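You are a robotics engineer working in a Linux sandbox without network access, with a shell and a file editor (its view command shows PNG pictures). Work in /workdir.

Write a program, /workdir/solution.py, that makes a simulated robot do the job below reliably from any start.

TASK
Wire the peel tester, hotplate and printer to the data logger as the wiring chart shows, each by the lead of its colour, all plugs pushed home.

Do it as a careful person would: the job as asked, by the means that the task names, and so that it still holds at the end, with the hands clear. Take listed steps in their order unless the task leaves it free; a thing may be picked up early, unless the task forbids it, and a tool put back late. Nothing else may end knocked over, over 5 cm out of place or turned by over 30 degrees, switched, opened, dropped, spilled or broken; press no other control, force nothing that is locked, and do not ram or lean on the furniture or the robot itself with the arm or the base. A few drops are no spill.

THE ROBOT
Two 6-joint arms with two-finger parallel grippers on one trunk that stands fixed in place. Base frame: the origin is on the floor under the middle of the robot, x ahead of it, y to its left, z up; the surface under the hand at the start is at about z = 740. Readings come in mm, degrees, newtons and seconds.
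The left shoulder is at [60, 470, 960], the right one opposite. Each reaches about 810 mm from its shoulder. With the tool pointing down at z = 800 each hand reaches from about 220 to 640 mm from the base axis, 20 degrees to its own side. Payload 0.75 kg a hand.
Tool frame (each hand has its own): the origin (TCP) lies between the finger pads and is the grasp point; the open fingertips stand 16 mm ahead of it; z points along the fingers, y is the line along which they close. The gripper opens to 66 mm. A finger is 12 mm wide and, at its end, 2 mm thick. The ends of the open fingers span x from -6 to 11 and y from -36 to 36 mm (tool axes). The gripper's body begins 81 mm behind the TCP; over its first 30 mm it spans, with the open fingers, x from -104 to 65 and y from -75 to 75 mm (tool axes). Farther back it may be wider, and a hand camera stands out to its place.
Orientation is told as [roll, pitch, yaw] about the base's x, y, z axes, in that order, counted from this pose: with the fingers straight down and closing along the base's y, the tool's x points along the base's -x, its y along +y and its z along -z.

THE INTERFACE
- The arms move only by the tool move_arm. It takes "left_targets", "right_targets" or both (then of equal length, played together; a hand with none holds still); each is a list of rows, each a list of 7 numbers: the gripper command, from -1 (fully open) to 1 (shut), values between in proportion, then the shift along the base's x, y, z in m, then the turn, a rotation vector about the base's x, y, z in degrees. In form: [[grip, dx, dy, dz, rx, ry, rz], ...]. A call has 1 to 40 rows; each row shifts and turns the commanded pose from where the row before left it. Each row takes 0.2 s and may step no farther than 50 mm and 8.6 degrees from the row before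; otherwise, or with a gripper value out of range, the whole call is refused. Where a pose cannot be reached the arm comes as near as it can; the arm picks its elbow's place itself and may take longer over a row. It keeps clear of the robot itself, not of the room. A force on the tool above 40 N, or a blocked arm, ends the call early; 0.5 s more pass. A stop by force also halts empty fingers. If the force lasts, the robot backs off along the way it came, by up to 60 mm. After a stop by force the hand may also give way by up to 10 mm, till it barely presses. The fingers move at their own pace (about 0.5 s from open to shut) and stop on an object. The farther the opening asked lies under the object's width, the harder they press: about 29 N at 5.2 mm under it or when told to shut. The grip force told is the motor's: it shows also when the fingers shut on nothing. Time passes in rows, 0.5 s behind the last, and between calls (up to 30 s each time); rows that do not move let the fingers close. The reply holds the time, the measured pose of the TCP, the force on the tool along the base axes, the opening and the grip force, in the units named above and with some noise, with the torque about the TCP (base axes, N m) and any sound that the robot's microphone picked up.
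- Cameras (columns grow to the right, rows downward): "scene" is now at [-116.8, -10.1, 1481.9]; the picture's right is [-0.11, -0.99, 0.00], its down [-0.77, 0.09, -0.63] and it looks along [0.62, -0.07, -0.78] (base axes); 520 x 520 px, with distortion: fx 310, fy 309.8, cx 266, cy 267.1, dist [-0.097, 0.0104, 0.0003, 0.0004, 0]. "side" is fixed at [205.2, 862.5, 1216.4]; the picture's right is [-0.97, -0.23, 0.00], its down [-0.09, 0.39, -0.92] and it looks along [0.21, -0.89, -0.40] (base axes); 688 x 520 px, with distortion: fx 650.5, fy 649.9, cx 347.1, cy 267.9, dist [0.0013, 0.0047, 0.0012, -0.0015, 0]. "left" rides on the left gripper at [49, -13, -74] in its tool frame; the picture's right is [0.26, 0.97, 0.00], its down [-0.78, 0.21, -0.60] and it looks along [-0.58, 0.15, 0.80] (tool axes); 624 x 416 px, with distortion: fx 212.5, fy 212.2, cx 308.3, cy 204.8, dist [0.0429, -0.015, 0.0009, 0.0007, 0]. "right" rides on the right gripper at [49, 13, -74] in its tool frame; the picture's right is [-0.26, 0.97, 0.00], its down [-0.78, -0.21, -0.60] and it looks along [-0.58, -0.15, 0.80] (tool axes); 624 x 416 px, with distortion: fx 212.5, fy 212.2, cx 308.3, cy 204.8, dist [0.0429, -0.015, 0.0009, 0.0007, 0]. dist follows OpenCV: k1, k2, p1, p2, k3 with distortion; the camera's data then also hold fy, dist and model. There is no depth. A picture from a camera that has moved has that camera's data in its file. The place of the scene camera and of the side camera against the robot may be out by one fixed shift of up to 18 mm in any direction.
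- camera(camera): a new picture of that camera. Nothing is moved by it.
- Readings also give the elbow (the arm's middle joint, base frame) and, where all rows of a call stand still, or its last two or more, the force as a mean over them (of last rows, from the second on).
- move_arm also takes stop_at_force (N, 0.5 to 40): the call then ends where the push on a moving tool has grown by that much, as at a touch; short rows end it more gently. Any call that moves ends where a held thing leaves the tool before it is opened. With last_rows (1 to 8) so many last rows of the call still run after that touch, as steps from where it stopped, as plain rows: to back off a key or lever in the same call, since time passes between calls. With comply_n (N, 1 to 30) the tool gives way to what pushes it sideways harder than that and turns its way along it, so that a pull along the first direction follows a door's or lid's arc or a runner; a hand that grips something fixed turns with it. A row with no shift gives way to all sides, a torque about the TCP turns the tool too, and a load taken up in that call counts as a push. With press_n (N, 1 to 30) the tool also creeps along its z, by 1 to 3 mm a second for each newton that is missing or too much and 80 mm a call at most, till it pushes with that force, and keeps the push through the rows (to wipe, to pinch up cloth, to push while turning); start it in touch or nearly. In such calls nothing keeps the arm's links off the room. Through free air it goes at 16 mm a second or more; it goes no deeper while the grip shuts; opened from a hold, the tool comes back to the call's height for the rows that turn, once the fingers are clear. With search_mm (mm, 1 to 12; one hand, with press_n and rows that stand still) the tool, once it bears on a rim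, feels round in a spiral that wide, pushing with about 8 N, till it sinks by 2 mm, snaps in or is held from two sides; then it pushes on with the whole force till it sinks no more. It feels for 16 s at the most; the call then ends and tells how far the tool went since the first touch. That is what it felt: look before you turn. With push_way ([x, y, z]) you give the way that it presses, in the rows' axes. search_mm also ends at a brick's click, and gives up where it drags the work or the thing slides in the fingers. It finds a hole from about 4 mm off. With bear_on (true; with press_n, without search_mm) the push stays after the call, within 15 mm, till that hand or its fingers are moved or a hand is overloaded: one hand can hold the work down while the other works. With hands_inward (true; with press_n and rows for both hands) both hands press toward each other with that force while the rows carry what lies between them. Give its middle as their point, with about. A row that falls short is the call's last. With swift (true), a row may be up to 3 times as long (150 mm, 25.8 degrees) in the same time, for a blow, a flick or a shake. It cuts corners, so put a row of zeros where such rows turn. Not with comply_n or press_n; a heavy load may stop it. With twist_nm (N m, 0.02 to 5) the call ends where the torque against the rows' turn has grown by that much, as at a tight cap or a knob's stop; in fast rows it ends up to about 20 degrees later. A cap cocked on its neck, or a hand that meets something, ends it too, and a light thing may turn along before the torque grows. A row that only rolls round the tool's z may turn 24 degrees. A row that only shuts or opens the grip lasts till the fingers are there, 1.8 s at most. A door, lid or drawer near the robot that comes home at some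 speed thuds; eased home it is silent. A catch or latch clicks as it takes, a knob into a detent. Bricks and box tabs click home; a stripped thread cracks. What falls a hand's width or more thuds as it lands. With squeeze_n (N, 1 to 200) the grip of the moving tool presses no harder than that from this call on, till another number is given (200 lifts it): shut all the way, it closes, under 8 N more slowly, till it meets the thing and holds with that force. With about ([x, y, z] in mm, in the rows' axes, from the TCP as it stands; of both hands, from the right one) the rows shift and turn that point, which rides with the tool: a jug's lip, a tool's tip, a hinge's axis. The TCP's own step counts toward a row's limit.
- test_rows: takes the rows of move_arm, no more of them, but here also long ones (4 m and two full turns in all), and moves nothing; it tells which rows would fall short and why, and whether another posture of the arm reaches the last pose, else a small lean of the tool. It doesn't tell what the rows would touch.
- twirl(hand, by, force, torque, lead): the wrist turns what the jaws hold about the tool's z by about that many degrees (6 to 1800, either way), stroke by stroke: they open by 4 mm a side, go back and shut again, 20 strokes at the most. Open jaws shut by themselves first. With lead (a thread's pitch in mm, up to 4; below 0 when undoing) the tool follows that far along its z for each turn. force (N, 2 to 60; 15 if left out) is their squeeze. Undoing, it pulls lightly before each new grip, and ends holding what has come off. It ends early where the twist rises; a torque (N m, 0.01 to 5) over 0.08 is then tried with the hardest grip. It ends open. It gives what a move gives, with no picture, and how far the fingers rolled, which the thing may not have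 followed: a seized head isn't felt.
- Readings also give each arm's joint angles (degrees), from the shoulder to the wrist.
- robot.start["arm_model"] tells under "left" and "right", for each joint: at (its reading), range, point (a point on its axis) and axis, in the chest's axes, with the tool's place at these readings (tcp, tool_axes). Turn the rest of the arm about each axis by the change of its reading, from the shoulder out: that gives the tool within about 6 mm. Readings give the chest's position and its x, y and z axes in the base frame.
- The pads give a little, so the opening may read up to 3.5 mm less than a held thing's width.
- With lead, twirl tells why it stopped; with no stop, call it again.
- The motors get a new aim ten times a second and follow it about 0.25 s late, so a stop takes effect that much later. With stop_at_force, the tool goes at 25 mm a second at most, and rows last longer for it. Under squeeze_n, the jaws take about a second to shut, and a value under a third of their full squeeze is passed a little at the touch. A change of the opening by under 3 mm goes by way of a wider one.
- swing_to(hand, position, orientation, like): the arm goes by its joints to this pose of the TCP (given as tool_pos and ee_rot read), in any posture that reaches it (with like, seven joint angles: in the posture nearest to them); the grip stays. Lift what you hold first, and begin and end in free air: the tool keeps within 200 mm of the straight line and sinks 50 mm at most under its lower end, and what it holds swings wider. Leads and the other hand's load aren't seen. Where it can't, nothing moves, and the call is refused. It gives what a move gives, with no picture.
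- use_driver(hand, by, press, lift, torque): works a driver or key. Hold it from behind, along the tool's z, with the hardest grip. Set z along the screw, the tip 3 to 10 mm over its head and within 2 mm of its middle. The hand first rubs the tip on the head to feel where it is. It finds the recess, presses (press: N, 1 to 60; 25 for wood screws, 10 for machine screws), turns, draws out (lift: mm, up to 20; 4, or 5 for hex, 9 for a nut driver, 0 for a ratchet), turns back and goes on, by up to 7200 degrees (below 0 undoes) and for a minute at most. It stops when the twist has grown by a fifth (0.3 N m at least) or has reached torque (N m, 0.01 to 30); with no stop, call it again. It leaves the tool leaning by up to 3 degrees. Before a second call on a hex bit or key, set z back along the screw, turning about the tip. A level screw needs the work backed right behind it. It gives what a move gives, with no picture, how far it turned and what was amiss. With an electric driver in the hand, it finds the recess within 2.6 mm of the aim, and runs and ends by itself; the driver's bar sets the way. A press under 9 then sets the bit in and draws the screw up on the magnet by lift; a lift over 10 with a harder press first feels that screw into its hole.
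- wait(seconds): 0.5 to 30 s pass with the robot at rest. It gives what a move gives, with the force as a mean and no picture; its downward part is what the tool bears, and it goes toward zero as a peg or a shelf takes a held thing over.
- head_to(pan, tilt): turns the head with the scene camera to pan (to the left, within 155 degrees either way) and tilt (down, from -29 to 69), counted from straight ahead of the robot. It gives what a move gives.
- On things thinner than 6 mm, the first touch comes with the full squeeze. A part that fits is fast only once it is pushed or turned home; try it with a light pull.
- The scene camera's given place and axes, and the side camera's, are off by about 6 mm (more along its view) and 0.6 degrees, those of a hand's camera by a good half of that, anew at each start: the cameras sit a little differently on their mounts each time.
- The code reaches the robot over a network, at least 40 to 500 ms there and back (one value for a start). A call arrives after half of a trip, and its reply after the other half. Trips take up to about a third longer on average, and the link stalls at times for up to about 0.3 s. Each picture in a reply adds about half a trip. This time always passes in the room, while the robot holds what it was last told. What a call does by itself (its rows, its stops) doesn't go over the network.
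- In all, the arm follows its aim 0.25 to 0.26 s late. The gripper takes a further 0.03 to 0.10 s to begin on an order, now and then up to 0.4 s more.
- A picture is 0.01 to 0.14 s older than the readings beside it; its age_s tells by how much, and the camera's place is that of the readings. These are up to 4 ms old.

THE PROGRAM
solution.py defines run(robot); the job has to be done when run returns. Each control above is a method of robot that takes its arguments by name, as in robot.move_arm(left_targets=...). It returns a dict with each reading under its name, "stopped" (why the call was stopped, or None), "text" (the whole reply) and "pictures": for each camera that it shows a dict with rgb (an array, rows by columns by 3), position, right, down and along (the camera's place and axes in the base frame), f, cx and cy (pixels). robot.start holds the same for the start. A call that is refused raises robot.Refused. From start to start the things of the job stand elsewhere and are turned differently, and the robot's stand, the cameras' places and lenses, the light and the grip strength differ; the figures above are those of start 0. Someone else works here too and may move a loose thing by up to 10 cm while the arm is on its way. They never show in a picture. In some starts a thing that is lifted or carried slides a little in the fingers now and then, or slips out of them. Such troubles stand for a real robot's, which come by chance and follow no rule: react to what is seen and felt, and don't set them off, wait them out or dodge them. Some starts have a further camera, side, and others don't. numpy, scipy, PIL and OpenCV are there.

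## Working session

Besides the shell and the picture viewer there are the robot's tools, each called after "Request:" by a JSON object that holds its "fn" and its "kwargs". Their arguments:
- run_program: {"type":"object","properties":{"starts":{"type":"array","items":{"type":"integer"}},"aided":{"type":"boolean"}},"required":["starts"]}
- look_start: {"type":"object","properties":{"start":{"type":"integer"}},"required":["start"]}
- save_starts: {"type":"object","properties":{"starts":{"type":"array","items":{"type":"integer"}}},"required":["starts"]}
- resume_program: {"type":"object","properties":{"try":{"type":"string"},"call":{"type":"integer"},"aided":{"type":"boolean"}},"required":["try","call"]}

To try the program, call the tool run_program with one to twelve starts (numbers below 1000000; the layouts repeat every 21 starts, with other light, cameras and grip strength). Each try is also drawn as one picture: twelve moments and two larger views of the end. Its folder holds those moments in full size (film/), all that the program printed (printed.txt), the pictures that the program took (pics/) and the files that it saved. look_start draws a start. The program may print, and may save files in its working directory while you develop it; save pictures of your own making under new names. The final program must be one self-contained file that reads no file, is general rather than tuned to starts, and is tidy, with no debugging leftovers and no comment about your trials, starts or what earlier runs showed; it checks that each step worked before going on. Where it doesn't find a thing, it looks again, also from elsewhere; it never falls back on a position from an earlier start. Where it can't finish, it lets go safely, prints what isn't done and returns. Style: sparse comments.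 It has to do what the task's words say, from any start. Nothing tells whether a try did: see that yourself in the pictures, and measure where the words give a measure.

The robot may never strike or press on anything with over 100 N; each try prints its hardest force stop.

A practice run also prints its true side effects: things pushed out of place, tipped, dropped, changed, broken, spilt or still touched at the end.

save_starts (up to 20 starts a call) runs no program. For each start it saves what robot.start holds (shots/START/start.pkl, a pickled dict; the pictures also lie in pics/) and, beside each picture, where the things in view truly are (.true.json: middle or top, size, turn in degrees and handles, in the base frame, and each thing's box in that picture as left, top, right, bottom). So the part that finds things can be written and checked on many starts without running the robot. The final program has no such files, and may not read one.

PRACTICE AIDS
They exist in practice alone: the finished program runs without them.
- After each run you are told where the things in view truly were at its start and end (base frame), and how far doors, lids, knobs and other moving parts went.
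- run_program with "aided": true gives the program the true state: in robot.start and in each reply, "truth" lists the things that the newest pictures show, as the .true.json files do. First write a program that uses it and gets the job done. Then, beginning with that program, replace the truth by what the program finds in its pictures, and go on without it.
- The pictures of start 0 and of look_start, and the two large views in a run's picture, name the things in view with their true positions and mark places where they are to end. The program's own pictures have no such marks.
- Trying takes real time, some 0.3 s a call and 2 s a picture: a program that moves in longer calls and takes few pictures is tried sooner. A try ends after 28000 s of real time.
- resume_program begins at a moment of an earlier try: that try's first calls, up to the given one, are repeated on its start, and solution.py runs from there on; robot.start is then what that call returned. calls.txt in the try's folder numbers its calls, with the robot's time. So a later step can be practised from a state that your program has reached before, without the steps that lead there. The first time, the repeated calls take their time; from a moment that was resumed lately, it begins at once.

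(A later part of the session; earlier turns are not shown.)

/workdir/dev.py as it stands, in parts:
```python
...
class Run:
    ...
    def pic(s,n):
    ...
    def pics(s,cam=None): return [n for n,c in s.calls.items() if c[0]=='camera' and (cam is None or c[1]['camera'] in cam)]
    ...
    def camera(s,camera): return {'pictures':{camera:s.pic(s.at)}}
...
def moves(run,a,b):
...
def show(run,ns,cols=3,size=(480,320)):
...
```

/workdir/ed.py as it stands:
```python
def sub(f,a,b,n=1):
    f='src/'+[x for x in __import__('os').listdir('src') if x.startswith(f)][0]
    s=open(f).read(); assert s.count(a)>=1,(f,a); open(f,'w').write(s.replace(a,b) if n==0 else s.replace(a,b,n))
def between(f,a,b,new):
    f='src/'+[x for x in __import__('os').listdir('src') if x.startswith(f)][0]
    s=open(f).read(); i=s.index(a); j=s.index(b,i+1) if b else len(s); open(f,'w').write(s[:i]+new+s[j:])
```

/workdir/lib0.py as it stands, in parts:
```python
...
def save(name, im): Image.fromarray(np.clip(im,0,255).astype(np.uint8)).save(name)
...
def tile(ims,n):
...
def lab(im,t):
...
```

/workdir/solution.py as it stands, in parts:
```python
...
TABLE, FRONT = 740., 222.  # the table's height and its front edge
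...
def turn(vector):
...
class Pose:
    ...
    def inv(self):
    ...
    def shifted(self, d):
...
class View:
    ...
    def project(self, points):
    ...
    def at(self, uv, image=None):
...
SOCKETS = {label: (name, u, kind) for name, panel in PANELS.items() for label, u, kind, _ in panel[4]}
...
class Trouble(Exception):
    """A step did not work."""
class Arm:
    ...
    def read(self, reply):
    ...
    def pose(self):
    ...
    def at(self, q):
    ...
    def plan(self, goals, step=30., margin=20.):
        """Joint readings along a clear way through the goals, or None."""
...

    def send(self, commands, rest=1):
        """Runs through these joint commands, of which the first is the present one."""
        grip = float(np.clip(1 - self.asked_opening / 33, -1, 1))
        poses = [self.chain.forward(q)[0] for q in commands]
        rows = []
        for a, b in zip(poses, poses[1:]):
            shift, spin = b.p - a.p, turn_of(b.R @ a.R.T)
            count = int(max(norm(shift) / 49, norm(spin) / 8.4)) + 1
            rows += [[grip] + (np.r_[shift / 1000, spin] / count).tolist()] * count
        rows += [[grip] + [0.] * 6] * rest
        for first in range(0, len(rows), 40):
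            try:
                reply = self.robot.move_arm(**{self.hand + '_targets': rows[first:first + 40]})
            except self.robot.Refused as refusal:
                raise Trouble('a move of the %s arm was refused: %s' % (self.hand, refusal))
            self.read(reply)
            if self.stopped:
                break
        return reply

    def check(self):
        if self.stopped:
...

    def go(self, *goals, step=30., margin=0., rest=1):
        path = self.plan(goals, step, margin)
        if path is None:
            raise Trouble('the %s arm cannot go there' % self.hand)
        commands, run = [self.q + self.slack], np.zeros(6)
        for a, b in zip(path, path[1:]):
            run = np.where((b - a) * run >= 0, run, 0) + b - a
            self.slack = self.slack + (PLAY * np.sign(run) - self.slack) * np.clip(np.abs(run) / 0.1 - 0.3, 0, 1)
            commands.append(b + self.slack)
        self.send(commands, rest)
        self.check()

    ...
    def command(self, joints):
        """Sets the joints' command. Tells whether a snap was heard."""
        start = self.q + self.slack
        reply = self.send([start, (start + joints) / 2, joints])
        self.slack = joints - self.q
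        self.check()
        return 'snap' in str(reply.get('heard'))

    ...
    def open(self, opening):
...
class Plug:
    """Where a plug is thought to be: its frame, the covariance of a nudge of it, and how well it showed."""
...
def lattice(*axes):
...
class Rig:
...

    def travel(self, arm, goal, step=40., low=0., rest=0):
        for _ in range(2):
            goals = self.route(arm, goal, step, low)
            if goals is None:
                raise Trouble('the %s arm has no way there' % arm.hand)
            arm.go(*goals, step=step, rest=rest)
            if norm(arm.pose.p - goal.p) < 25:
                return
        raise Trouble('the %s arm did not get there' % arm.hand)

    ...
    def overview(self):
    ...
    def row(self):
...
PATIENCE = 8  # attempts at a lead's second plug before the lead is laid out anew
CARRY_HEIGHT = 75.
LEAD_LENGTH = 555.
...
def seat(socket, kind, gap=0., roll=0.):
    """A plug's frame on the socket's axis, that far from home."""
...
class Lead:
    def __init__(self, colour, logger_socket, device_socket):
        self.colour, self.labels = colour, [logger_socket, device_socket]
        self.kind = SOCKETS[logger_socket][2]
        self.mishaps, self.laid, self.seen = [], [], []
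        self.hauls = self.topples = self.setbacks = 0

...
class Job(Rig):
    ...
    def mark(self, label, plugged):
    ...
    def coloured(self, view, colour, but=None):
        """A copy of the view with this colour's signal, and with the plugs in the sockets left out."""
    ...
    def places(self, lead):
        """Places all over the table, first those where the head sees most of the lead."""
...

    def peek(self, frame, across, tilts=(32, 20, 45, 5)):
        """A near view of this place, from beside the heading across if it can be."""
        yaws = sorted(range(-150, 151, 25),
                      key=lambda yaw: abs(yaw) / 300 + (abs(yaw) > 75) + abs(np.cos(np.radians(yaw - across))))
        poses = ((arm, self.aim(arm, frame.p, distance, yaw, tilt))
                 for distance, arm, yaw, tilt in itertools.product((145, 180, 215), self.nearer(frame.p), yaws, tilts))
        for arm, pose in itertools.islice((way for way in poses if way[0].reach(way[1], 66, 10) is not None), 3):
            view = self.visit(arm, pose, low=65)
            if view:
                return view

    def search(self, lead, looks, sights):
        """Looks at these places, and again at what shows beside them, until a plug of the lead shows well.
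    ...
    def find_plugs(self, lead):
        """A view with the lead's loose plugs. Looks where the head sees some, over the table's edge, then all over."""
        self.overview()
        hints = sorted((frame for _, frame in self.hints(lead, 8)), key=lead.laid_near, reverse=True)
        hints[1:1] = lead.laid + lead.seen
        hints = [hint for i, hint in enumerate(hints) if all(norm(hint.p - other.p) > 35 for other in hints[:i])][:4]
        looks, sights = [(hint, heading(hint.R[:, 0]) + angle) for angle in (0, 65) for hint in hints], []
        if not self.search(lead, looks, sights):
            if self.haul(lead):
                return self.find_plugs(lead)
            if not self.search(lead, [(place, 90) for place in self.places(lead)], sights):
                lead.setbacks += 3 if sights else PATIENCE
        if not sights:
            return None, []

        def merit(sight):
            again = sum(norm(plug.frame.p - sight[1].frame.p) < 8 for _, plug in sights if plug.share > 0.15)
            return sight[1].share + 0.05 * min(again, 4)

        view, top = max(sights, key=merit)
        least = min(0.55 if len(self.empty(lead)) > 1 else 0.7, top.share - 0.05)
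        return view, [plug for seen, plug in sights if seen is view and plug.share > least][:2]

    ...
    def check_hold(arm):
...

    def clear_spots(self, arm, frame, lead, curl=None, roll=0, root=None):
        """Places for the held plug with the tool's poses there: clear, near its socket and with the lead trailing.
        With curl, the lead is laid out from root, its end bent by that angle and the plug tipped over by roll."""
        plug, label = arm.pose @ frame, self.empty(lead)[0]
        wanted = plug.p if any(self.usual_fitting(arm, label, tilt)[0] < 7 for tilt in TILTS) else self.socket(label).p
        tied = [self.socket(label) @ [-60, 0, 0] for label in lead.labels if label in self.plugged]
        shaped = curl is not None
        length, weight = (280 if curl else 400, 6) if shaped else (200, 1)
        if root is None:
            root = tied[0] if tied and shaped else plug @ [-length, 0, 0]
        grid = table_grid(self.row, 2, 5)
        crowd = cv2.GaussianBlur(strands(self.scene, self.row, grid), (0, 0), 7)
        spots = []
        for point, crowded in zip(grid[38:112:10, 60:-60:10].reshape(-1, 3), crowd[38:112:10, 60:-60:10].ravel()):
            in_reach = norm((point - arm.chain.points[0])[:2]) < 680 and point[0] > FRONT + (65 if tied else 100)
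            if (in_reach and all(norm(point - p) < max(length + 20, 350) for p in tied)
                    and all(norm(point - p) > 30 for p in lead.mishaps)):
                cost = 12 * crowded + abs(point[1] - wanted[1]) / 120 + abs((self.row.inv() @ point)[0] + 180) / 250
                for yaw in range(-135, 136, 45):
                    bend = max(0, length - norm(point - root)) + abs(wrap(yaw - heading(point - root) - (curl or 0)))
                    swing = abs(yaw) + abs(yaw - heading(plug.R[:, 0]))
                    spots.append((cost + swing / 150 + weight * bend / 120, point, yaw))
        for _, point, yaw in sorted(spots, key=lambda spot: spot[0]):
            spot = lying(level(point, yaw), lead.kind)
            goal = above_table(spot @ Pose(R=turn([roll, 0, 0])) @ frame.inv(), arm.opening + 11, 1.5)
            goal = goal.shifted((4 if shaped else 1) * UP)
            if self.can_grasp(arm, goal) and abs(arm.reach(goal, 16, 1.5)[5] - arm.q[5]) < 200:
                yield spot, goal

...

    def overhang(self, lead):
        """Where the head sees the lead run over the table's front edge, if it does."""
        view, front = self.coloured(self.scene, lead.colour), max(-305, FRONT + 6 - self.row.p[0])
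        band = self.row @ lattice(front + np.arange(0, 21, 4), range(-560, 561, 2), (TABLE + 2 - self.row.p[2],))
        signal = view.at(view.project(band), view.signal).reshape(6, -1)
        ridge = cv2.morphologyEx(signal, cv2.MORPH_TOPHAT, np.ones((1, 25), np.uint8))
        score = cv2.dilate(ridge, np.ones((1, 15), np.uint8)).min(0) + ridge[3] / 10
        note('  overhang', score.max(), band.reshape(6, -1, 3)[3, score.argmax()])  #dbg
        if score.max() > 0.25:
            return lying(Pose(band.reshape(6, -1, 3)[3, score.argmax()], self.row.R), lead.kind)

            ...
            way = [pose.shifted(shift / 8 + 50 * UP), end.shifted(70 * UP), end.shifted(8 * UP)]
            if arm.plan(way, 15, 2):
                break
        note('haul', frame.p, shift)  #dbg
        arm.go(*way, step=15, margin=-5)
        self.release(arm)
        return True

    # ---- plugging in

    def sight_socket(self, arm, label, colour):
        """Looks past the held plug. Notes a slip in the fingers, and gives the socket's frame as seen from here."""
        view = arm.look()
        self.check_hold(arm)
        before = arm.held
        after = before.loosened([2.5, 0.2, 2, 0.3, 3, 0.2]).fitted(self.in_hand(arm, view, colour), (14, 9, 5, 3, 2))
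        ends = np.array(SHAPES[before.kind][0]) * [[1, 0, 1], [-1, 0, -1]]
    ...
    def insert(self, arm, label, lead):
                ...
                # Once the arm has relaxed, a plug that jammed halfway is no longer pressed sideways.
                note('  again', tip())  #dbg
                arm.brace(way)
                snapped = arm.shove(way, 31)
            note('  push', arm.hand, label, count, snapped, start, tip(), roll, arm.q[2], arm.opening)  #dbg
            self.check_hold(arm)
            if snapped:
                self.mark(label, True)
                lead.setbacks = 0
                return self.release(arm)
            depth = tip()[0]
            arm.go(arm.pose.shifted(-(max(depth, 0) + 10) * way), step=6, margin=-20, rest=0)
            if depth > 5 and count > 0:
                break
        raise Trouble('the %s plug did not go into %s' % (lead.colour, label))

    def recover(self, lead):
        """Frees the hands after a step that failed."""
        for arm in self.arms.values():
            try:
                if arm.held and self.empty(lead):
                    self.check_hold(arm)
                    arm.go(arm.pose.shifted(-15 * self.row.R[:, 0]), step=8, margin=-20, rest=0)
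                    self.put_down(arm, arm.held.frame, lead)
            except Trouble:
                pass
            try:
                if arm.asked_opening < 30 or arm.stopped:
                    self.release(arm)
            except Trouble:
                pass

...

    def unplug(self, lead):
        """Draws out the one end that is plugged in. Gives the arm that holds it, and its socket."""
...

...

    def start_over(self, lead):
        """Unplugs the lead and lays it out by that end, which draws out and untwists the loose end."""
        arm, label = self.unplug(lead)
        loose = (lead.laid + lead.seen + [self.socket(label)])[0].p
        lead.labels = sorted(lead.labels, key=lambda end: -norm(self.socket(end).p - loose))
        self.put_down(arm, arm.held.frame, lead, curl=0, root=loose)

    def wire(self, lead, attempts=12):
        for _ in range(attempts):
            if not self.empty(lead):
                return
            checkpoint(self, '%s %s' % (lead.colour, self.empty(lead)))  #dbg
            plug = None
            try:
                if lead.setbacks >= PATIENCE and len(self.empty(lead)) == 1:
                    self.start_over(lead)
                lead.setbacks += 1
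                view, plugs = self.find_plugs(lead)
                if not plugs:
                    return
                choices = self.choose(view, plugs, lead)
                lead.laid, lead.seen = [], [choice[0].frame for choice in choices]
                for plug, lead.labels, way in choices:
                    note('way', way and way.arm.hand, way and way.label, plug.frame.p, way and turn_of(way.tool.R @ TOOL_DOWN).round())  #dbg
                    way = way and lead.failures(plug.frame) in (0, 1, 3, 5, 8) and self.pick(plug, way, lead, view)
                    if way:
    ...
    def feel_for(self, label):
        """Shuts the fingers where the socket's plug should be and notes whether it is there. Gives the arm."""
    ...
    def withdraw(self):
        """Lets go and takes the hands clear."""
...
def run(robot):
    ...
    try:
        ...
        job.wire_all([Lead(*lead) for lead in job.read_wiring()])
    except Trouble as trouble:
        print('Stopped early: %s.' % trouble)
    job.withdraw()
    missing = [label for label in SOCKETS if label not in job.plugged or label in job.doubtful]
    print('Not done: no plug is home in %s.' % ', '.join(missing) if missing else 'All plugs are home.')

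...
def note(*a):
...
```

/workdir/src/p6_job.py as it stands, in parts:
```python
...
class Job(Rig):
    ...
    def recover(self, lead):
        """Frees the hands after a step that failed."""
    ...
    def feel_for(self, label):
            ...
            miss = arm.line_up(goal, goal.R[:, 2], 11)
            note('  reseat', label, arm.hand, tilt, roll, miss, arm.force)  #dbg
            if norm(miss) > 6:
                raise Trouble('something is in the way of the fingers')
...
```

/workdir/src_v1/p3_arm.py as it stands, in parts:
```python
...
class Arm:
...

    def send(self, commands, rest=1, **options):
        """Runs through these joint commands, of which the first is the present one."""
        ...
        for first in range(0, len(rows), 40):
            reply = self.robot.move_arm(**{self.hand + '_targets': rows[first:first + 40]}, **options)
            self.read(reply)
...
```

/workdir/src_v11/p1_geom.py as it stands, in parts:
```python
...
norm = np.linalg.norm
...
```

View /workdir/v/a.png

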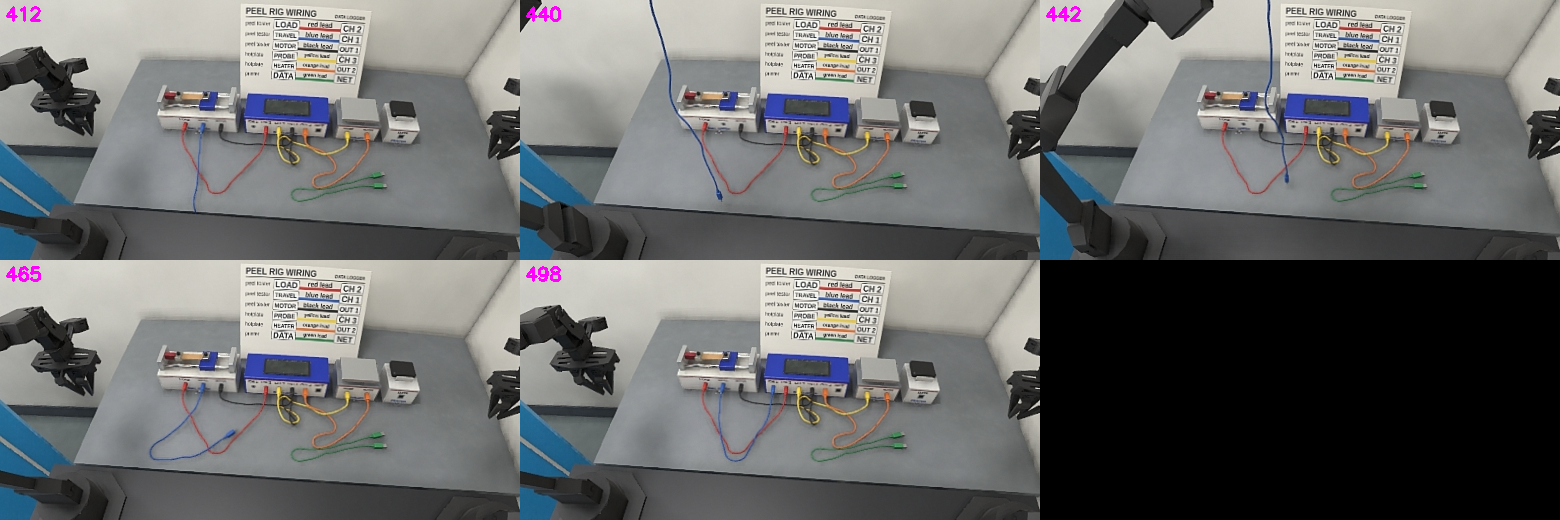

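```bash
cd /workdir && cat > edit19.py <<'EOF'
from ed import *
between('p6',"    def unplug(self, lead):","    def wire(self",'''    def start_over(self, lead):
        """Unplugs the lead's one end, lifts it until the lead hangs free, and plugs it in again.
        This untwists the lead and gets its loose plug out from under others, or up over the table's edge."""
        empty, label = sorted(lead.labels, key=self.plugged.__contains__)
        lead.restarts += 1
        lead.setbacks, lead.mishaps, lead.laid, lead.seen = 0, [], [], []
        arm, socket = self.feel_for(label), self.socket(label)
        note('haul', label, arm.opening)  #dbg
        if label not in self.plugged:
            raise Trouble('there is no plug in %s' % label)
        frame = arm.pose.inv() @ seat(socket, lead.kind)
        arm.go(arm.pose.shifted(-28 * socket.R[:, 0]), step=3, margin=-20)
        arm.held = Plug(lead.kind, frame, np.ones(6))
        self.check_hold(arm)
        self.mark(label, False)
        top, *sides = (socket @ Pose([-160, aside, LEAD_LENGTH], turn([0, -55, 0])) @ frame.inv() for aside in
                       np.array([0, 240, 160, -240, -160]) * np.sign(self.socket(empty).p[1] - socket.p[1]))
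        with contextlib.suppress(Trouble):
            self.travel(arm, top, step=25, low=CARRY_HEIGHT, rest=5, stop_at_force=20)
            self.robot.camera(camera='scene')  #dbg
            arm.go(next((side for side in sides if arm.plan([side])), top), rest=10, stop_at_force=20)
        self.robot.camera(camera='scene')  #dbg
        self.insert(arm, label, lead)

''')
between('p6',"    def overhang(self, lead):","    # ---- plugging in","")
sub('p6',"    def peek(self, frame,",'''    def overhangs(self, lead):
        """Whether the head sees the lead run over the table's front edge."""
        view, front = self.coloured(self.scene, lead.colour), max(-305, FRONT + 6 - self.row.p[0])
        band = self.row @ lattice(front + np.arange(0, 21, 4), range(-560, 561, 2), (TABLE + 2 - self.row.p[2],))
        signal = view.at(view.project(band), view.signal).reshape(6, -1)
        ridge = cv2.morphologyEx(signal, cv2.MORPH_TOPHAT, np.ones((1, 25), np.uint8))
        return np.max(cv2.dilate(ridge, np.ones((1, 15), np.uint8)).min(0) + ridge[3] / 10) > 0.25

    def peek(self, frame,''')
between('p6',"        if not self.search(lead, looks, sights):","        def merit",'''        if not (self.search(lead, looks, sights)
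                or self.search(lead, [(place, 90) for place in self.places(lead)], sights)):
            lead.setbacks += 3
            if not sights or (self.overhangs(lead) and self.can_start_over(lead)):
                return None, []

''')
sub('p6',"Looks where the head sees some, over the table's edge, then all over.","Looks where the head sees some, then all over the table.")
sub('p6',"""                if lead.setbacks >= PATIENCE and len(self.empty(lead)) == 1:
                    self.start_over(lead)
                lead.setbacks += 1
                view, plugs = self.find_plugs(lead)
""","""                lead.setbacks += 1
                view, plugs = self.find_plugs(lead)
                if (lead.setbacks > PATIENCE or not plugs) and self.can_start_over(lead):
                    self.start_over(lead)
                    continue
""")
sub('p6',"    def start_over(self, lead):","""    def can_start_over(self, lead):
        return len(self.empty(lead)) == 1 and lead.restarts < 5

    def start_over(self, lead):""")
sub('p6',"self.hauls = self.topples","self.restarts = self.topples")
sub('p6',"def clear_spots(self, arm, frame, lead, curl=None, roll=0, root=None):","def clear_spots(self, arm, frame, lead, curl=None, roll=0):")
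sub('p6',"With curl, the lead is laid out from root, its end","With curl, the lead is laid out, its end")
sub('p6',"""        if root is None:
            root = tied[0]""","""        root = tied[0]""")
sub('p5',"def travel(self, arm, goal, step=40., low=0., rest=0):","def travel(self, arm, goal, step=40., low=0., rest=0, **options):")
sub('p5',"arm.go(*goals, step=step, rest=rest)","arm.go(*goals, step=step, rest=rest, **options)")
sub('p3',"def send(self, commands, rest=1):","def send(self, commands, rest=1, **options):")
sub('p3',"rows[first:first + 40]})","rows[first:first + 40]}, **options)")
sub('p3',"def go(self, *goals, step=30., margin=0., rest=1):","def go(self, *goals, step=30., margin=0., rest=1, **options):")
sub('p3',"        self.send(commands, rest)\n","        self.send(commands, rest, **options)\n")
EOF
python3 edit19.py && cat > e14.py <<'EOF'
def main(robot, job=None):
    job.fittings.clear()
    for lead in job.leads:
        lead.restarts = 0
        if len(job.empty(lead)) == 1: job.start_over(lead); job.wire(lead)
    job.withdraw(); job.overview()
    print('missing', [l for l in SOCKETS if l not in job.plugged])
EOF
python3 build.py e14.py 039_start326:412:220; python3 -m pyflakes solution.py 2>/dev/null | head; grep -n "best_strand\|hauls\|overhang" solution.py; python3 -c "
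exec(open('dev.py').read())
moves('039_start326',404,412)"
```

```text
1969 lines
878:def best_strand(view, frames):
891:        frame = best_strand(view, [frames[-1].nudged([0, 0, 0, 0, 0, a]) for a in range(-20, 21, 4)])
1232:    def overhangs(self, lead):
1279:            if not sights or (self.overhangs(lead) and self.can_start_over(lead)):
404 l 3 g1.00 [2. 0. 0.] -> [515.  27. 784.] [-30. -19.  13.] F [-20.  17.   2.] q [44. 50. 72.  6. 24. 46.] 10.8  
405 l 3 g1.00 [-25. -13.  -5.] -> [515.  28. 784.] [-30. -19.  13.] F [-1.  6.  2.] q [43. 50. 72.  6. 23. 46.] 10.8  
406 l 2 g0.34 [0. 0. 0.] -> [518.  33. 784.] [-29. -18.  13.] F [-5.  6.  2.] q [43. 50. 72.  7. 24. 46.] 21.6  
407 l 4 g0.34 [-6. 10. 56.] -> [501.  36. 817.] [-29. -18.  12.] F [ 0.  2. -8.] q [44. 44. 77.  6. 26. 46.] 21.1  
408 l 15 g0.34 [-192.  455.  132.] -> [485.  67. 802.] [-20. -14.   7.] F [-4.  2.  1.] q [42. 43. 78.  6. 36. 43.] 21.9   row 5 (left hand): the force on the tool passed its limit at 40 N (the readings
409 l 2 g0.00 [0. 0. 0.] -> [487.  66. 804.] [-20. -14.   7.] F [-4.  4. -0.] q [42. 43. 77.  5. 36. 43.] 33.1  
410 l 4 g0.00 [-3.  8. 58.] -> [484.  75. 848.] [-20. -14.   7.] F [ 0. -1. -2.] q [42. 37. 79.  5. 40. 44.] 33.1  
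411 r 2 g-0.12 [0. 0. 0.] -> [ 313. -494.  965.] [-1.  1. -1.] F [-0. -1. -0.] q [ -4. -16. 126.  -1.  71.  -3.] 37.0  
412 r 4 g-0.12 [ 4. -1. 54.] -> [ 316. -494. 1014.] [-1.  1. -1.] F [ 1. -0. -3.] q [ -4. -18. 118.  -1.  81.  -3.] 37.0  
```

Request:
{"fn": "resume_program", "kwargs": {"try": "039_start326", "call": 412}}

```text
start 326: the program ran to its end; ended at 744 s after 4 calls; force stops 1, the hardest at 40 N; side effects: lg blue lead is still touched; lg black lead is still touched; picture: runs/042_start326/film.png
truly, at the start (base frame, mm): red lead middle [355.0, 191.0, 742.0]; red plug middle [353.0, 342.0, 746.0], turned -7.0 degrees; red plug middle [393.0, 338.0, 746.0], turned -7.0 degrees; blue lead middle [275.0, -31.0, 743.0]; blue plug middle [259.0, -181.0, 746.0], turned 176.0 degrees; blue plug middle [273.0, -182.0, 746.0], turned 180.0 degrees; black lead middle [394.0, 69.0, 742.0]; black plug middle [438.0, 212.0, 746.0], turned -25.0 degrees; black plug middle [474.0, 195.0, 746.0], turned -25.0 degrees; yellow lead middle [272.0, 126.0, 743.0]; yellow plug middle [254.0, 276.0, 746.0], turned -1.0 degrees; yellow plug middle [294.0, 276.0, 746.0], turned -1.0 degrees; orange lead middle [377.0, -185.0, 743.0]; orange plug middle [438.0, -321.0, 747.0], turned -154.0 degrees; orange plug middle [490.0, -286.0, 747.0], turned -136.0 degrees; green lead middle [449.0, -238.0, 742.0]
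truly, at the end (base frame, mm): red lead middle [355.0, 191.0, 742.0]; red plug middle [353.0, 342.0, 746.0], turned -7.0 degrees; red plug middle [393.0, 338.0, 746.0], turned -7.0 degrees; blue lead middle [497.0, 92.0, 771.0]; blue plug middle [522.0, 268.0, 776.0], turned -84.0 degrees; blue plug middle [522.0, 105.0, 775.0], turned -89.0 degrees; black lead middle [485.0, 61.0, 768.0]; black plug middle [519.0, 210.0, 776.0], turned -91.0 degrees; black plug middle [520.0, -21.0, 775.0], turned -92.0 degrees; yellow lead middle [299.0, 48.0, 699.0]; yellow plug middle [218.0, 60.0, 485.0], turned -10.0 degrees; yellow plug middle [523.0, 21.0, 775.0], turned 94.0 degrees; orange lead middle [400.0, -157.0, 754.0]; orange plug middle [521.0, -63.0, 776.0], turned -90.0 degrees; orange plug middle [521.0, -262.0, 776.0], turned -91.0 degrees; green lead middle [452.0, -229.0, 757.0]
main(r, _loads('/workdir/runs/%s/ck_%d.pkl' % resume, r))
               ~~~~^^^^^^^^^^^^^^^^^^^^^^^^^^^^^^^^^^^^^^^^^^^^^^^^^^^^^
  File "solution.py", line 1964, in main
    if len(job.empty(lead)) == 1: job.start_over(lead); job.wire(lead)
                                  ~~~~~~~~~~~~~~^^^^^^
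  File "solution.py", line 1711, in start_over
    arm, socket = self.feel_for(label), self.socket(label)
                  ~~~~~~~~~~~~~^^^^^^^
  File "solution.py", line 1821, in feel_for
    raise Trouble('something is in the way of the fingers')
sol.Trouble: something is in the way of the fingers
```

```bash
cd /workdir; cp solution.py dev_last.py; ./lg 042_start326 | head -5 | cut -c1-170; python3 -c "
exec(open('dev.py').read())
moves('042_start326',413,416)
r=Run('039_start326'); P=[n for n in r.pics() if 363<=n<=440]; print(P)
show('039_start326',P[1:10],cols=3,size=(540,360))
"
```

```text
[416] reseat CH 3 left 22 -28 [-2.48 -4.96 2.52] [-8.1 8.8 3.5]
[416] Traceback (most recent call last):
 File "solution.py", line 1953, in harness
 if resume: main(r, _loads('/workdir/runs/%s/ck_%d.pkl' % resume, r))
 ~~~~^^^^^^^^^^^^^^^^^^^^^^^^^^^^^^^^^^^^^^^^^^^^^^^^^^^^^
413 r 2 g-0.12 [ -7.   2. -67.] -> [ 310. -493.  955.] [-2.  2. -1.] F [ 1. -0.  3.] q [ -4. -15. 126.  -2.  71.  -3.] 36.8  
414 l 3 g0.27 [  6. -29. -53.] -> [495.  44. 816.] [-29. -18.  12.] F [ 1. -0.  1.] q [43. 42. 81.  8. 24. 44.] 23.9  
415 l 4 g0.27 [ 20. -12. -19.] -> [511.  36. 791.] [-30. -18.  12.] F [-6.  6.  3.] q [43. 48. 75.  9. 24. 43.] 24.2  
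416 l 6 g0.27 [ -0. -11.  -9.] -> [516.  32. 780.] [-29. -18.  13.] F [-8.  9.  4.] q [43. 50. 72.  8. 24. 44.] 24.7  
[363, 365, 367, 374, 378, 415, 417, 419, 421, 423, 425, 427, 429, 431, 433, 435, 437, 439]
```

View /workdir/v/a.png

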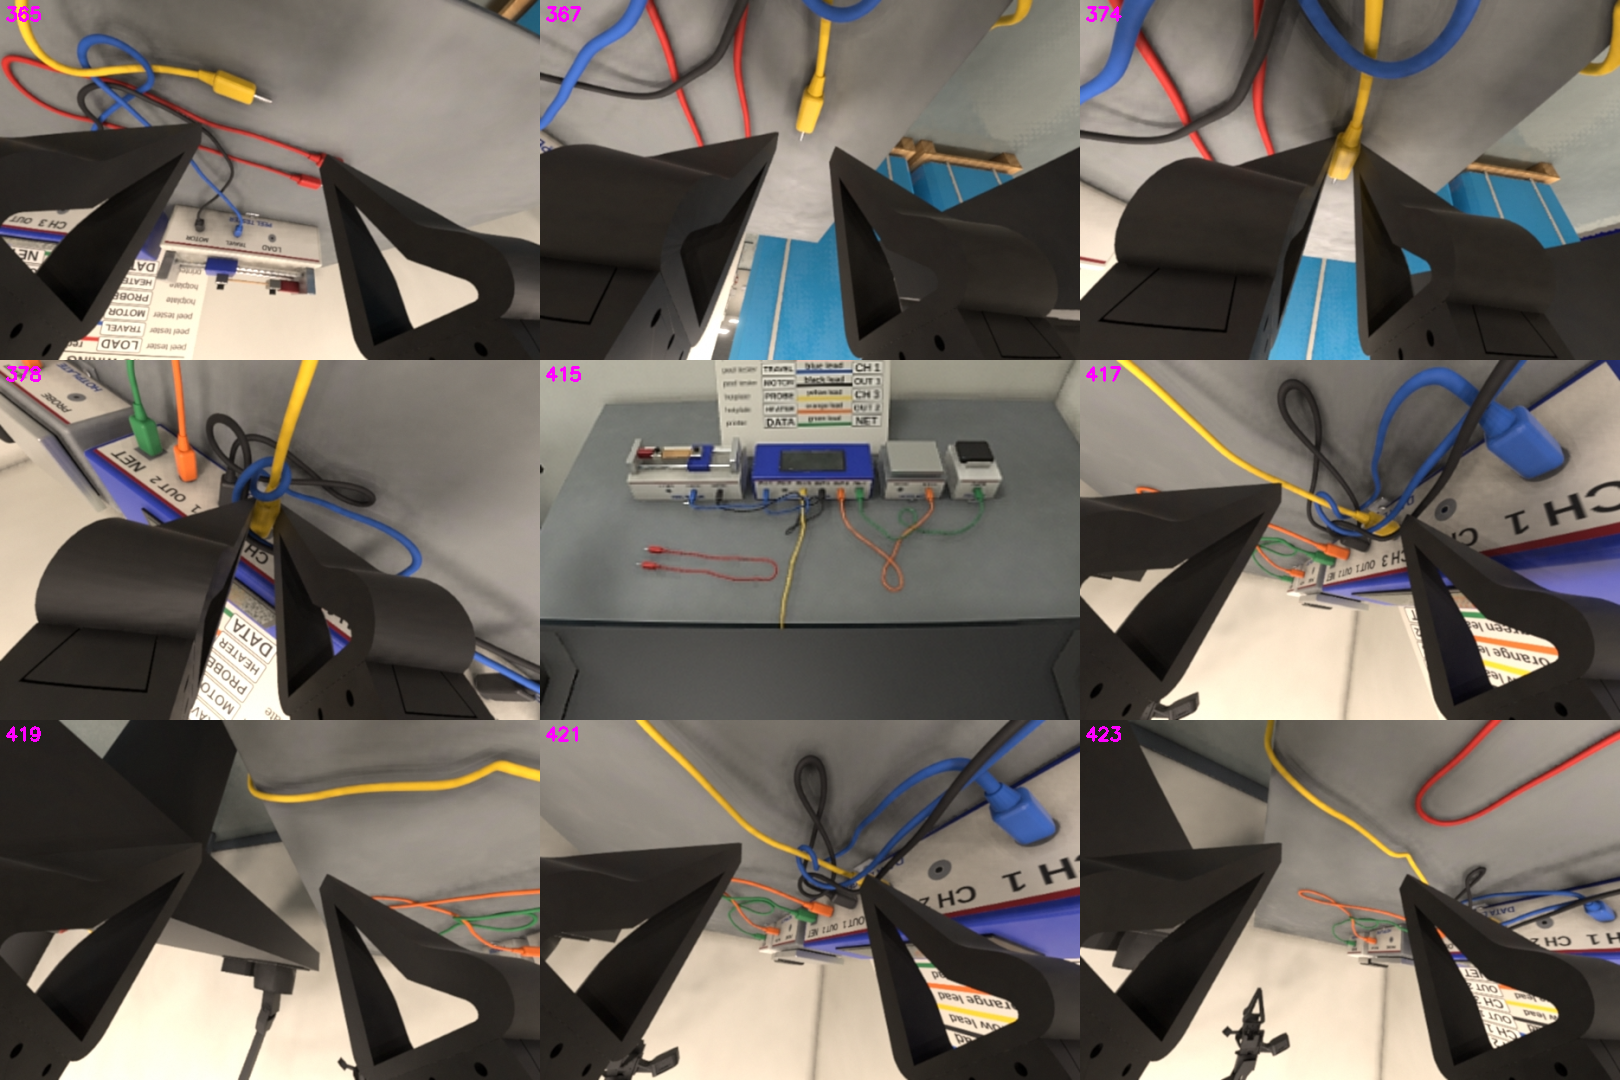

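```bash
cd /workdir && cat > edit20.py <<'EOF'
from ed import *
sub('p6',"""        if label not in self.plugged:
            raise Trouble('there is no plug in %s' % label)
        frame = arm.pose.inv() @ seat(socket, lead.kind)
        arm.go(arm.pose.shifted(-28 * socket.R[:, 0]), step=3, margin=-20)
        arm.held = Plug(lead.kind, frame, np.ones(6))
        self.check_hold(arm)
        self.mark(label, False)
""","""        frame = arm.pose.inv() @ seat(socket, lead.kind)
        arm.held = Plug(lead.kind, frame, np.ones(6))
        self.check_hold(arm)
        arm.go(arm.pose.shifted(-28 * socket.R[:, 0]), step=3, margin=-50)
        self.check_hold(arm)
        self.mark(label, False)
""")
sub('p6',"""            note('  reseat', label, arm.hand, tilt, roll, miss, arm.force)  #dbg
            if norm(miss) > 6:""","""            note('  reseat', label, arm.hand, tilt, roll, miss, arm.force)  #dbg
            if norm(miss) > 7:""")
EOF
python3 edit20.py && cat > e14.py <<'EOF'
def main(robot, job=None):
    job.fittings.clear()
    for lead in job.leads:
        lead.restarts = 0
        if len(job.empty(lead)) == 1:
            try: job.start_over(lead)
            except Trouble as t: note('TROUBLE', str(t)[:100]); job.recover(lead)
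            job.wire(lead)
    job.withdraw(); job.overview()
    print('missing', [l for l in SOCKETS if l not in job.plugged])
EOF
python3 build.py e14.py 039_start326:412:170
```

```text
1971 lines
```

Request:
{"fn": "resume_program", "kwargs": {"try": "039_start326", "call": 412}}

```text
start 326: the program ran to its end; ended at 1142 s after 170 calls; force stops 0; side effects: none; picture: runs/043_start326/film.png
truly, at the start (base frame, mm): red lead middle [355.0, 191.0, 742.0]; red plug middle [353.0, 342.0, 746.0], turned -7.0 degrees; red plug middle [393.0, 338.0, 746.0], turned -7.0 degrees; blue lead middle [275.0, -31.0, 743.0]; blue plug middle [259.0, -181.0, 746.0], turned 176.0 degrees; blue plug middle [273.0, -182.0, 746.0], turned 180.0 degrees; black lead middle [394.0, 69.0, 742.0]; black plug middle [438.0, 212.0, 746.0], turned -25.0 degrees; black plug middle [474.0, 195.0, 746.0], turned -25.0 degrees; yellow lead middle [272.0, 126.0, 743.0]; yellow plug middle [254.0, 276.0, 746.0], turned -1.0 degrees; yellow plug middle [294.0, 276.0, 746.0], turned -1.0 degrees; orange lead middle [377.0, -185.0, 743.0]; orange plug middle [438.0, -321.0, 747.0], turned -154.0 degrees; orange plug middle [490.0, -286.0, 747.0], turned -136.0 degrees; green lead middle [449.0, -238.0, 742.0]
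truly, at the end (base frame, mm): red lead middle [357.0, 191.0, 742.0]; red plug middle [353.0, 342.0, 746.0], turned -7.0 degrees; red plug middle [393.0, 338.0, 746.0], turned -7.0 degrees; blue lead middle [418.0, 123.0, 763.0]; blue plug middle [521.0, 270.0, 776.0], turned -90.0 degrees; blue plug middle [522.0, 105.0, 776.0], turned -90.0 degrees; black lead middle [393.0, 88.0, 759.0]; black plug middle [477.0, 232.0, 746.0], turned -81.0 degrees; black plug middle [517.0, -20.0, 776.0], turned -93.0 degrees; yellow lead middle [304.0, 85.0, 721.0]; yellow plug middle [520.0, 21.0, 776.0], turned 91.0 degrees; orange lead middle [400.0, -157.0, 754.0]; orange plug middle [521.0, -63.0, 776.0], turned -90.0 degrees; orange plug middle [521.0, -262.0, 776.0], turned -91.0 degrees; green lead middle [452.0, -229.0, 757.0]; green plug middle [523.0, -375.0, 776.0], turned -90.0 degrees
^^^^^^^^^^^^^^^^^^^^^
RuntimeError: cap
```

```bash
cd /workdir; ./lg 043_start326 | grep -v "plugs\|shove\|^ \|^$" | head -30 | cut -c1-150; python3 -c "
exec(open('dev.py').read())
r=Run('043_start326'); S=r.pics(('scene',)); print(S, [(k,c[2]['heard']) for k,c in r.calls.items() if c[2].get('heard')])
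for k,c in r.calls.items():
    if 'stop_at_force' in c[1]: moves('043_start326',k,k); print('   ',round(c[3]),'s')
ims=[lab(r.pic(n)['rgb'][60:320],n) for n in S[:6]]
save('v/a.png',tile(ims,3))
"
```

```text
[416] reseat CH 3 left 22 -28 [-2.96 -5.05 2.62] [-7. 9.1 2.9]
[417] haul CH 3 13.40
[422] TROUBLE the fingers are 2.9 mm apart, not on a plug
[424] checkpoint yellow ['CH 3', 'PROBE']
[509] way left None [478.19 105.17 745.18] [ 23. -0. 178.]
[511] above [478.19 105.17 745.18] [16.05 -1.01 0.14] 0.00 0.00
[511] TROUBLE no yellow plug lies there now
[511] checkpoint yellow ['CH 3', 'PROBE']
[583] Traceback (most recent call last):
RuntimeError: cap
[583] wall 319.00 in calls 295.05
[420, 426, 513] [(432, 'pop')]
419 l 31 g1.00 [-129.   -8.  533.] -> [479.  56. 898.] [-21. -30.   4.] F [ 1.  2. -2.] q [ 47.  31.  85. -15.  31.  56.] 2.9   row 10 (left hand): the force on the tool changed by as much as was asked; the 
    17 s
```

View /workdir/v/a.png

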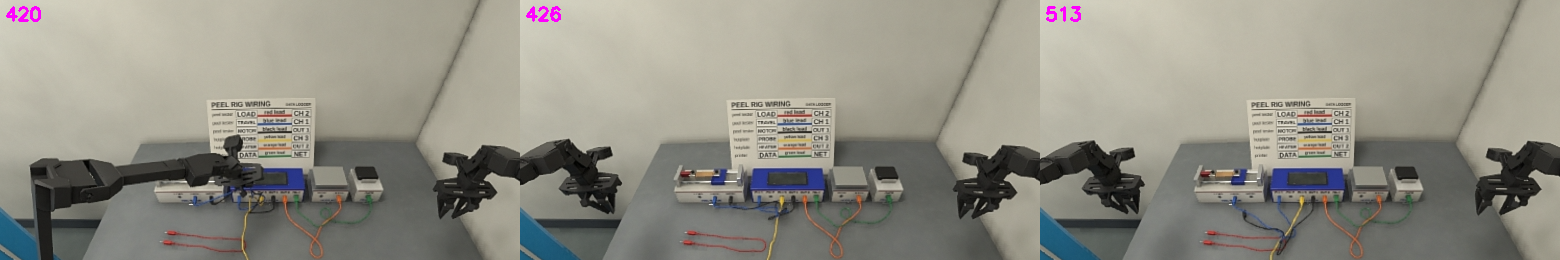

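```bash
cd /workdir && python3 -c "
exec(open('dev.py').read())
moves('043_start326',417,422); moves('041_start321',436,439); moves('040_start321',470,471)"; grep -n "def read" -A16 src/p3_arm.py; sed -n '/def creep/,$p' src/p3_arm.py
```

```text
417 l 2 g1.00 [0. 0. 0.] -> [516.  29. 782.] [-30. -18.  13.] F [-7.  8.  7.] q [43. 50. 72.  8. 24. 45.] 13.4  
418 l 11 g1.00 [-24.   5.   9.] -> [498.  34. 786.] [-31. -18.  15.] F [ 6. -4.  0.] q [44. 46. 79.  5. 19. 50.] 11.5  
419 l 31 g1.00 [-129.   -8.  533.] -> [479.  56. 898.] [-21. -30.   4.] F [ 1.  2. -2.] q [ 47.  31.  85. -15.  31.  56.] 2.9   row 10 (left hand): the force on the tool changed by as much as was asked; the 
420 camera {'camera': 'scene'}
421 l 7 g1.00 [  3. -26. -93.] -> [479.  32. 803.] [-29. -18.  13.] F [-4.  7.  3.] q [46. 43. 82.  4. 21. 50.] 2.9  
422 camera {'camera': 'left'}
436 l 2 g1.00 [0. 0. 0.] -> [517. 270. 785.] [  1. -15.  -3.] F [-7.  2.  3.] q [ 26.  35.  95. -12.  38.  32.] 11.0  
437 l 11 g1.00 [-31.  -2.   8.] -> [487. 271. 785.] [  1. -15.  -4.] F [ 5. -3. -2.] q [ 28.  32. 102. -13.  34.  35.] 11.0 pop 
438 l 40 g1.00 [-133.  -31.  551.] -> [ 363.  227. 1338.] [  8. -71.  -9.] F [ 0.  0. -2.] q [ 65. -11.  74. -61.  78.  53.] 11.0  
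439 l 8 g1.00 [11. 38. -6.] -> [ 372.  266. 1339.] [  8. -71.  -8.] F [ 0. -2.  3.] q [ 59. -16.  79. -57.  74.  49.] 11.0  
470 l 2 g1.00 [0. 0. 0.] -> [516. 271. 785.] [  1. -15.  -3.] F [-7.  2.  3.] q [ 26.  35.  95. -12.  37.  32.] 10.8  
471 l 11 g1.00 [-31.  -2.   8.] -> [487. 271. 786.] [  1. -15.  -4.] F [ 5. -2. -2.] q [ 28.  31. 102. -13.  34.  35.] 10.7 pop 
64:    def read(self, reply):
65-        angles = Rotation.from_euler('xyz', reply[self.hand + '_ee_rot'], degrees=True)
66-        tool = Pose(reply[self.hand + '_tool_pos'], angles.as_matrix() @ TOOL_DOWN)
67-        self.q = self.chain.inverse(tool, np.array(reply[self.hand + '_joint angles'])[self.chain.used])[0]
68-        self.force = np.array(reply.get(self.hand + '_mean force', reply[self.hand + '_contact_force']), float)
69-        self.opening = reply[self.hand + '_opening']
70-        self.stopped = reply['stopped']
71-
72-    @property
73-    def pose(self):
74-        return self.at(self.q)
75-
76-    def at(self, q):
77-        return self.chain.forward(q + self.offsets)[0]
78-
79-    def solve(self, goal, *seeds):
80-        """Joint readings for goal, with the elbow up and the wrist neither straight nor flipped over."""
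    def creep(self, shift, push=(0, 0, 0)):
        """Shifts the command, and adds what the soft joints need to push harder by so many newtons."""
        J = self.chain.forward(self.q)[1]
        return self.command(self.q + self.slack + np.linalg.solve(J, np.r_[shift, 0, 0, 0])
                            + np.degrees(J[:3].T @ push) / 1000 / STIFFNESS)

    def brace(self, way):
        """Takes up the joints' play for a move along way."""
        self.command(self.q + PLAY * np.tanh(30 * np.linalg.solve(self.chain.forward(self.q)[1], np.r_[way, 0, 0, 0])))

    def shove(self, way, limit, entry=-np.inf, sweep=0.):
        """Pushes along way in short steps, harder where it stalls. Up to entry it only sweeps lightly sideways.
        Tells whether something snapped in."""
        start, aim, gone, force, snaps = self.pose.p, 0., -2., 0., []
        while len(snaps) < 25 and not any(snaps[:-1]):
            last, gone = gone, (self.pose.p - start) @ way
            more = 4. * (gone - last < 1.2)
            if more and (force > (7 if gone < entry else 40) or norm(self.force) > limit):
                break
            snaps.append(self.creep((gone + 2.5 - aim) * way + sweep * (0 < gone < entry), more * way))
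            aim, force = gone + 2.5, force + more
        note('  shove', len(snaps), any(snaps), gone, force, self.force)  #dbg
        return self.command(self.q) or any(snaps)

    def open(self, opening):
        self.asked_opening = opening
        self.send([self.q], rest=2)

    def look(self):
        view = View(self.robot.camera(camera=self.hand)['pictures'][self.hand])
        view.q = self.chain.inverse(view.pose @ self.given_mount.inv(), self.q)[0]
        view.arm, view.opening = self, self.opening
        self.place(view)
        return view

    def place(self, view):
        view.tool = self.at(view.q)
        view.pose = view.tool @ self.mount
        view.free[:] = 1
        t = np.linspace(0, 1, 9)[:, None, None, None]
        for side, part in itertools.product((1, -1), FINGER):
            corners = finger_corners(part, side, view.opening)
            view.hide(view.tool @ (corners[:, None] * t + corners * (1 - t)).reshape(-1, 3))


def carried(point, frame):
    """Turns a shift and a turn about point, in base axes, into a nudge of frame."""
    A = np.kron(np.eye(2), frame.R.T)
    A[:3, 3:] = -frame.R.T @ np.radians(skew(frame.p - point))
    return A


class Calibration:
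    """Joint offsets, camera mounts and panel places that best explain all views of the panels."""

    def __init__(self, arms, frames):
        self.arms, self.frames, self.sightings = list(arms), frames, []

    def add(self, view, name, frame, information):
        self.frames.setdefault(name, level(frame.p, heading(frame.R[:, 0])))
        self.sightings.append((view.arm, view.q, name, view.pose.inv() @ frame, information))

    def solve(self, rounds=4):
        names = list(self.frames)
        size = 12 * len(self.arms) + 4 * len(names)
        stiffness = 1 / np.square(([1.5] * 3 + [3.] * 3 + [3.] * 3 + [0.4] * 3) * len(self.arms)
                                  + [1e3, 1e3, 0.7, 1e2] * len(names))
        for _ in range(rounds):
            away = [np.r_[a.offsets, a.given_mount.nudge_to(a.mount)] for a in self.arms]
            away += [[0, 0, self.frames[n].p[2] - TABLE - SOCKET_HEIGHT, 0] for n in names]
            H, g = np.diag(stiffness), -stiffness * np.concatenate(away)
            for arm, q, name, seen, information in self.sightings:
                tool, slopes = arm.chain.forward(q + arm.offsets)
                camera, frame = tool @ arm.mount, self.frames[name]
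                miss = (camera @ seen).nudge_to(frame)
                by_camera = carried(camera.p, frame)
                J = np.zeros((6, size))
                i, k = 12 * self.arms.index(arm), 12 * len(self.arms) + 4 * names.index(name)
                J[:, i:i + 6] = -carried(tool.p, frame) @ slopes
                J[:, i + 6:i + 12] = -by_camera @ np.kron(np.eye(2), camera.R)
                J[:, k:k + 4] = carried(frame.p, frame)[:, [0, 1, 2, 5]]
                noise = by_camera @ np.diag(np.square([0.3] * 3 + [0.12] * 3)) @ by_camera.T
                W = information @ np.linalg.inv(np.eye(6) + noise @ information)
                W = W / (1 + miss @ W @ miss / 15)
                H += J.T @ W @ J
                g -= J.T @ W @ miss
            step = np.linalg.solve(H, g)
            for i, arm in enumerate(self.arms):
                arm.offsets = arm.offsets + step[12 * i:12 * i + 6]
                arm.mount = arm.mount.nudged(step[12 * i + 6:12 * i + 12])
            for name, d in zip(names, step[12 * len(self.arms):].reshape(-1, 4)):
                self.frames[name] = level(self.frames[name].p + d[:3], heading(self.frames[name].R[:, 0]) + d[3])
```

```bash
cd /workdir && cat > edit21.py <<'EOF'
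from ed import *
sub('p3',"        self.stopped = reply['stopped']\n","        self.stopped, self.heard = reply['stopped'], str(reply.get('heard'))\n")
sub('p3',"""        reply = self.send([start, (start + joints) / 2, joints])
""","""        self.send([start, (start + joints) / 2, joints])
""")
sub('p3',"return 'snap' in str(reply.get('heard'))","return 'snap' in self.heard")
sub('p3',"""                break
        return reply
""","""                break
""")
sub('p6',"""        arm.go(arm.pose.shifted(-28 * socket.R[:, 0]), step=3, margin=-50)
        self.check_hold(arm)
        self.mark(label, False)
""","""        out = arm.pose.shifted(-28 * socket.R[:, 0])
        arm.go(out, step=3, margin=-50)
        if 'pop' not in arm.heard and norm(out.p - arm.pose.p) > 5:
            arm.held = None
            raise Trouble('the plug did not come out of %s' % label)
        self.mark(label, False)
        self.check_hold(arm)
""")
sub('p6',"        self.restarts = self.topples = self.setbacks = 0\n","        self.restarts = self.topples = self.effort = self.patience = 0\n")
sub('p6',"            lead.setbacks += 3\n","            lead.effort += 3\n")
sub('p6',"                lead.setbacks = 0\n","                lead.patience = lead.effort + PATIENCE\n")
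sub('p6',"lead.setbacks, lead.mishaps, lead.laid, lead.seen = 0, [], [], []","lead.patience, lead.mishaps, lead.laid, lead.seen = lead.effort + PATIENCE, [], [], []")
sub('p6',"""        for _ in range(attempts):
            if not self.empty(lead):
                return
""","""        limit = lead.effort + attempts
        while self.empty(lead) and lead.effort < limit:
""")
sub('p6',"""            plug = None
            try:
                lead.setbacks += 1
""","""            lead.effort += 1
            plug = None
            try:
""")
sub('p6',"(lead.setbacks > PATIENCE or","(lead.effort > lead.patience or")
sub('p6',"def wire(self, lead, attempts=12):","def wire(self, lead, attempts=14):")
sub('p6',"""            except Trouble:
                note('TROUBLE', str(sys.exc_info()[1])[:110])  #dbg
""","""            except Trouble as trouble:
                note('TROUBLE', str(trouble)[:110])  #dbg
                print('Setback with the %s lead: %.100s.' % (lead.colour, trouble))
""")
EOF
python3 edit21.py && python3 build.py final && grep -n "setbacks\|note(\|checkpoint" solution.py; awk 'length>120' solution.py; python3 -m pyflakes solution.py 2>&1 | head -3; sed -n '/def find_plugs/,/# ---- choosing/p;/def can_start_over/,/def order/p' solution.py; grep -n "= self.send\|= arm.send" solution.py
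```

```text
1861 lines
python3.13: No module named pyflakes
    def find_plugs(self, lead):
        """A view with the lead's loose plugs. Looks where the head sees some, then all over the table."""
        self.overview()
        hints = sorted((frame for _, frame in self.hints(lead, 8)), key=lead.laid_near, reverse=True)
        hints[1:1] = lead.laid + lead.seen
        hints = [hint for i, hint in enumerate(hints) if all(norm(hint.p - other.p) > 35 for other in hints[:i])][:4]
        looks, sights = [(hint, heading(hint.R[:, 0]) + angle) for angle in (0, 65) for hint in hints], []
        if not (self.search(lead, looks, sights)
                or self.search(lead, [(place, 90) for place in self.places(lead)], sights)):
            lead.effort += 3
            if not sights or (self.overhangs(lead) and self.can_start_over(lead)):
                return None, []

        def merit(sight):
            again = sum(norm(plug.frame.p - sight[1].frame.p) < 8 for _, plug in sights if plug.share > 0.15)
            return sight[1].share + 0.05 * min(again, 4)

        view, top = max(sights, key=merit)
        least = min(0.55 if len(self.empty(lead)) > 1 else 0.7, top.share - 0.05)
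        return view, [plug for seen, plug in sights if seen is view and plug.share > least][:2]

    # ---- choosing a grasp
    def can_start_over(self, lead):
        return len(self.empty(lead)) == 1 and lead.restarts < 5

    def start_over(self, lead):
        """Unplugs the lead's one end, lifts it until the lead hangs free, and plugs it in again.
        This untwists the lead and gets its loose plug out from under others, or up over the table's edge."""
        empty, label = sorted(lead.labels, key=self.plugged.__contains__)
        lead.restarts += 1
        lead.patience, lead.mishaps, lead.laid, lead.seen = lead.effort + PATIENCE, [], [], []
        arm, socket = self.feel_for(label), self.socket(label)
        frame = arm.pose.inv() @ seat(socket, lead.kind)
        arm.held = Plug(lead.kind, frame, np.ones(6))
        self.check_hold(arm)
        out = arm.pose.shifted(-28 * socket.R[:, 0])
        arm.go(out, step=3, margin=-50)
        if 'pop' not in arm.heard and norm(out.p - arm.pose.p) > 5:
            arm.held = None
            raise Trouble('the plug did not come out of %s' % label)
        self.mark(label, False)
        self.check_hold(arm)
        top, *sides = (socket @ Pose([-160, aside, LEAD_LENGTH], turn([0, -55, 0])) @ frame.inv() for aside in
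                       np.array([0, 240, 160, -240, -160]) * np.sign(self.socket(empty).p[1] - socket.p[1]))
        with contextlib.suppress(Trouble):
            self.travel(arm, top, step=25, low=CARRY_HEIGHT, rest=5, stop_at_force=20)
            arm.go(next((side for side in sides if arm.plan([side])), top), rest=10, stop_at_force=20)
        self.insert(arm, label, lead)

    def wire(self, lead, attempts=14):
        limit = lead.effort + attempts
        while self.empty(lead) and lead.effort < limit:
            lead.effort += 1
            plug = None
            try:
                view, plugs = self.find_plugs(lead)
                if (lead.effort > lead.patience or not plugs) and self.can_start_over(lead):
                    self.start_over(lead)
                    continue
                if not plugs:
                    return
                choices = self.choose(view, plugs, lead)
                lead.laid, lead.seen = [], [choice[0].frame for choice in choices]
                for plug, lead.labels, way in choices:
                    way = way and lead.failures(plug.frame) in (0, 1, 3, 5, 8) and self.pick(plug, way, lead, view)
                    if way:
                        lead.seen.remove(plug.frame)
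                        self.deliver(plug, way, lead)
                        break
                else:
                    plug, lead.labels, _ = choices[0]
                    self.drag(plug, lead, view)
            except Trouble as trouble:
                print('Setback with the %s lead: %.100s.' % (lead.colour, trouble))
                if plug:
                    lead.mishaps.append(plug.frame.p)
                self.recover(lead)

    def order(self, leads):
```

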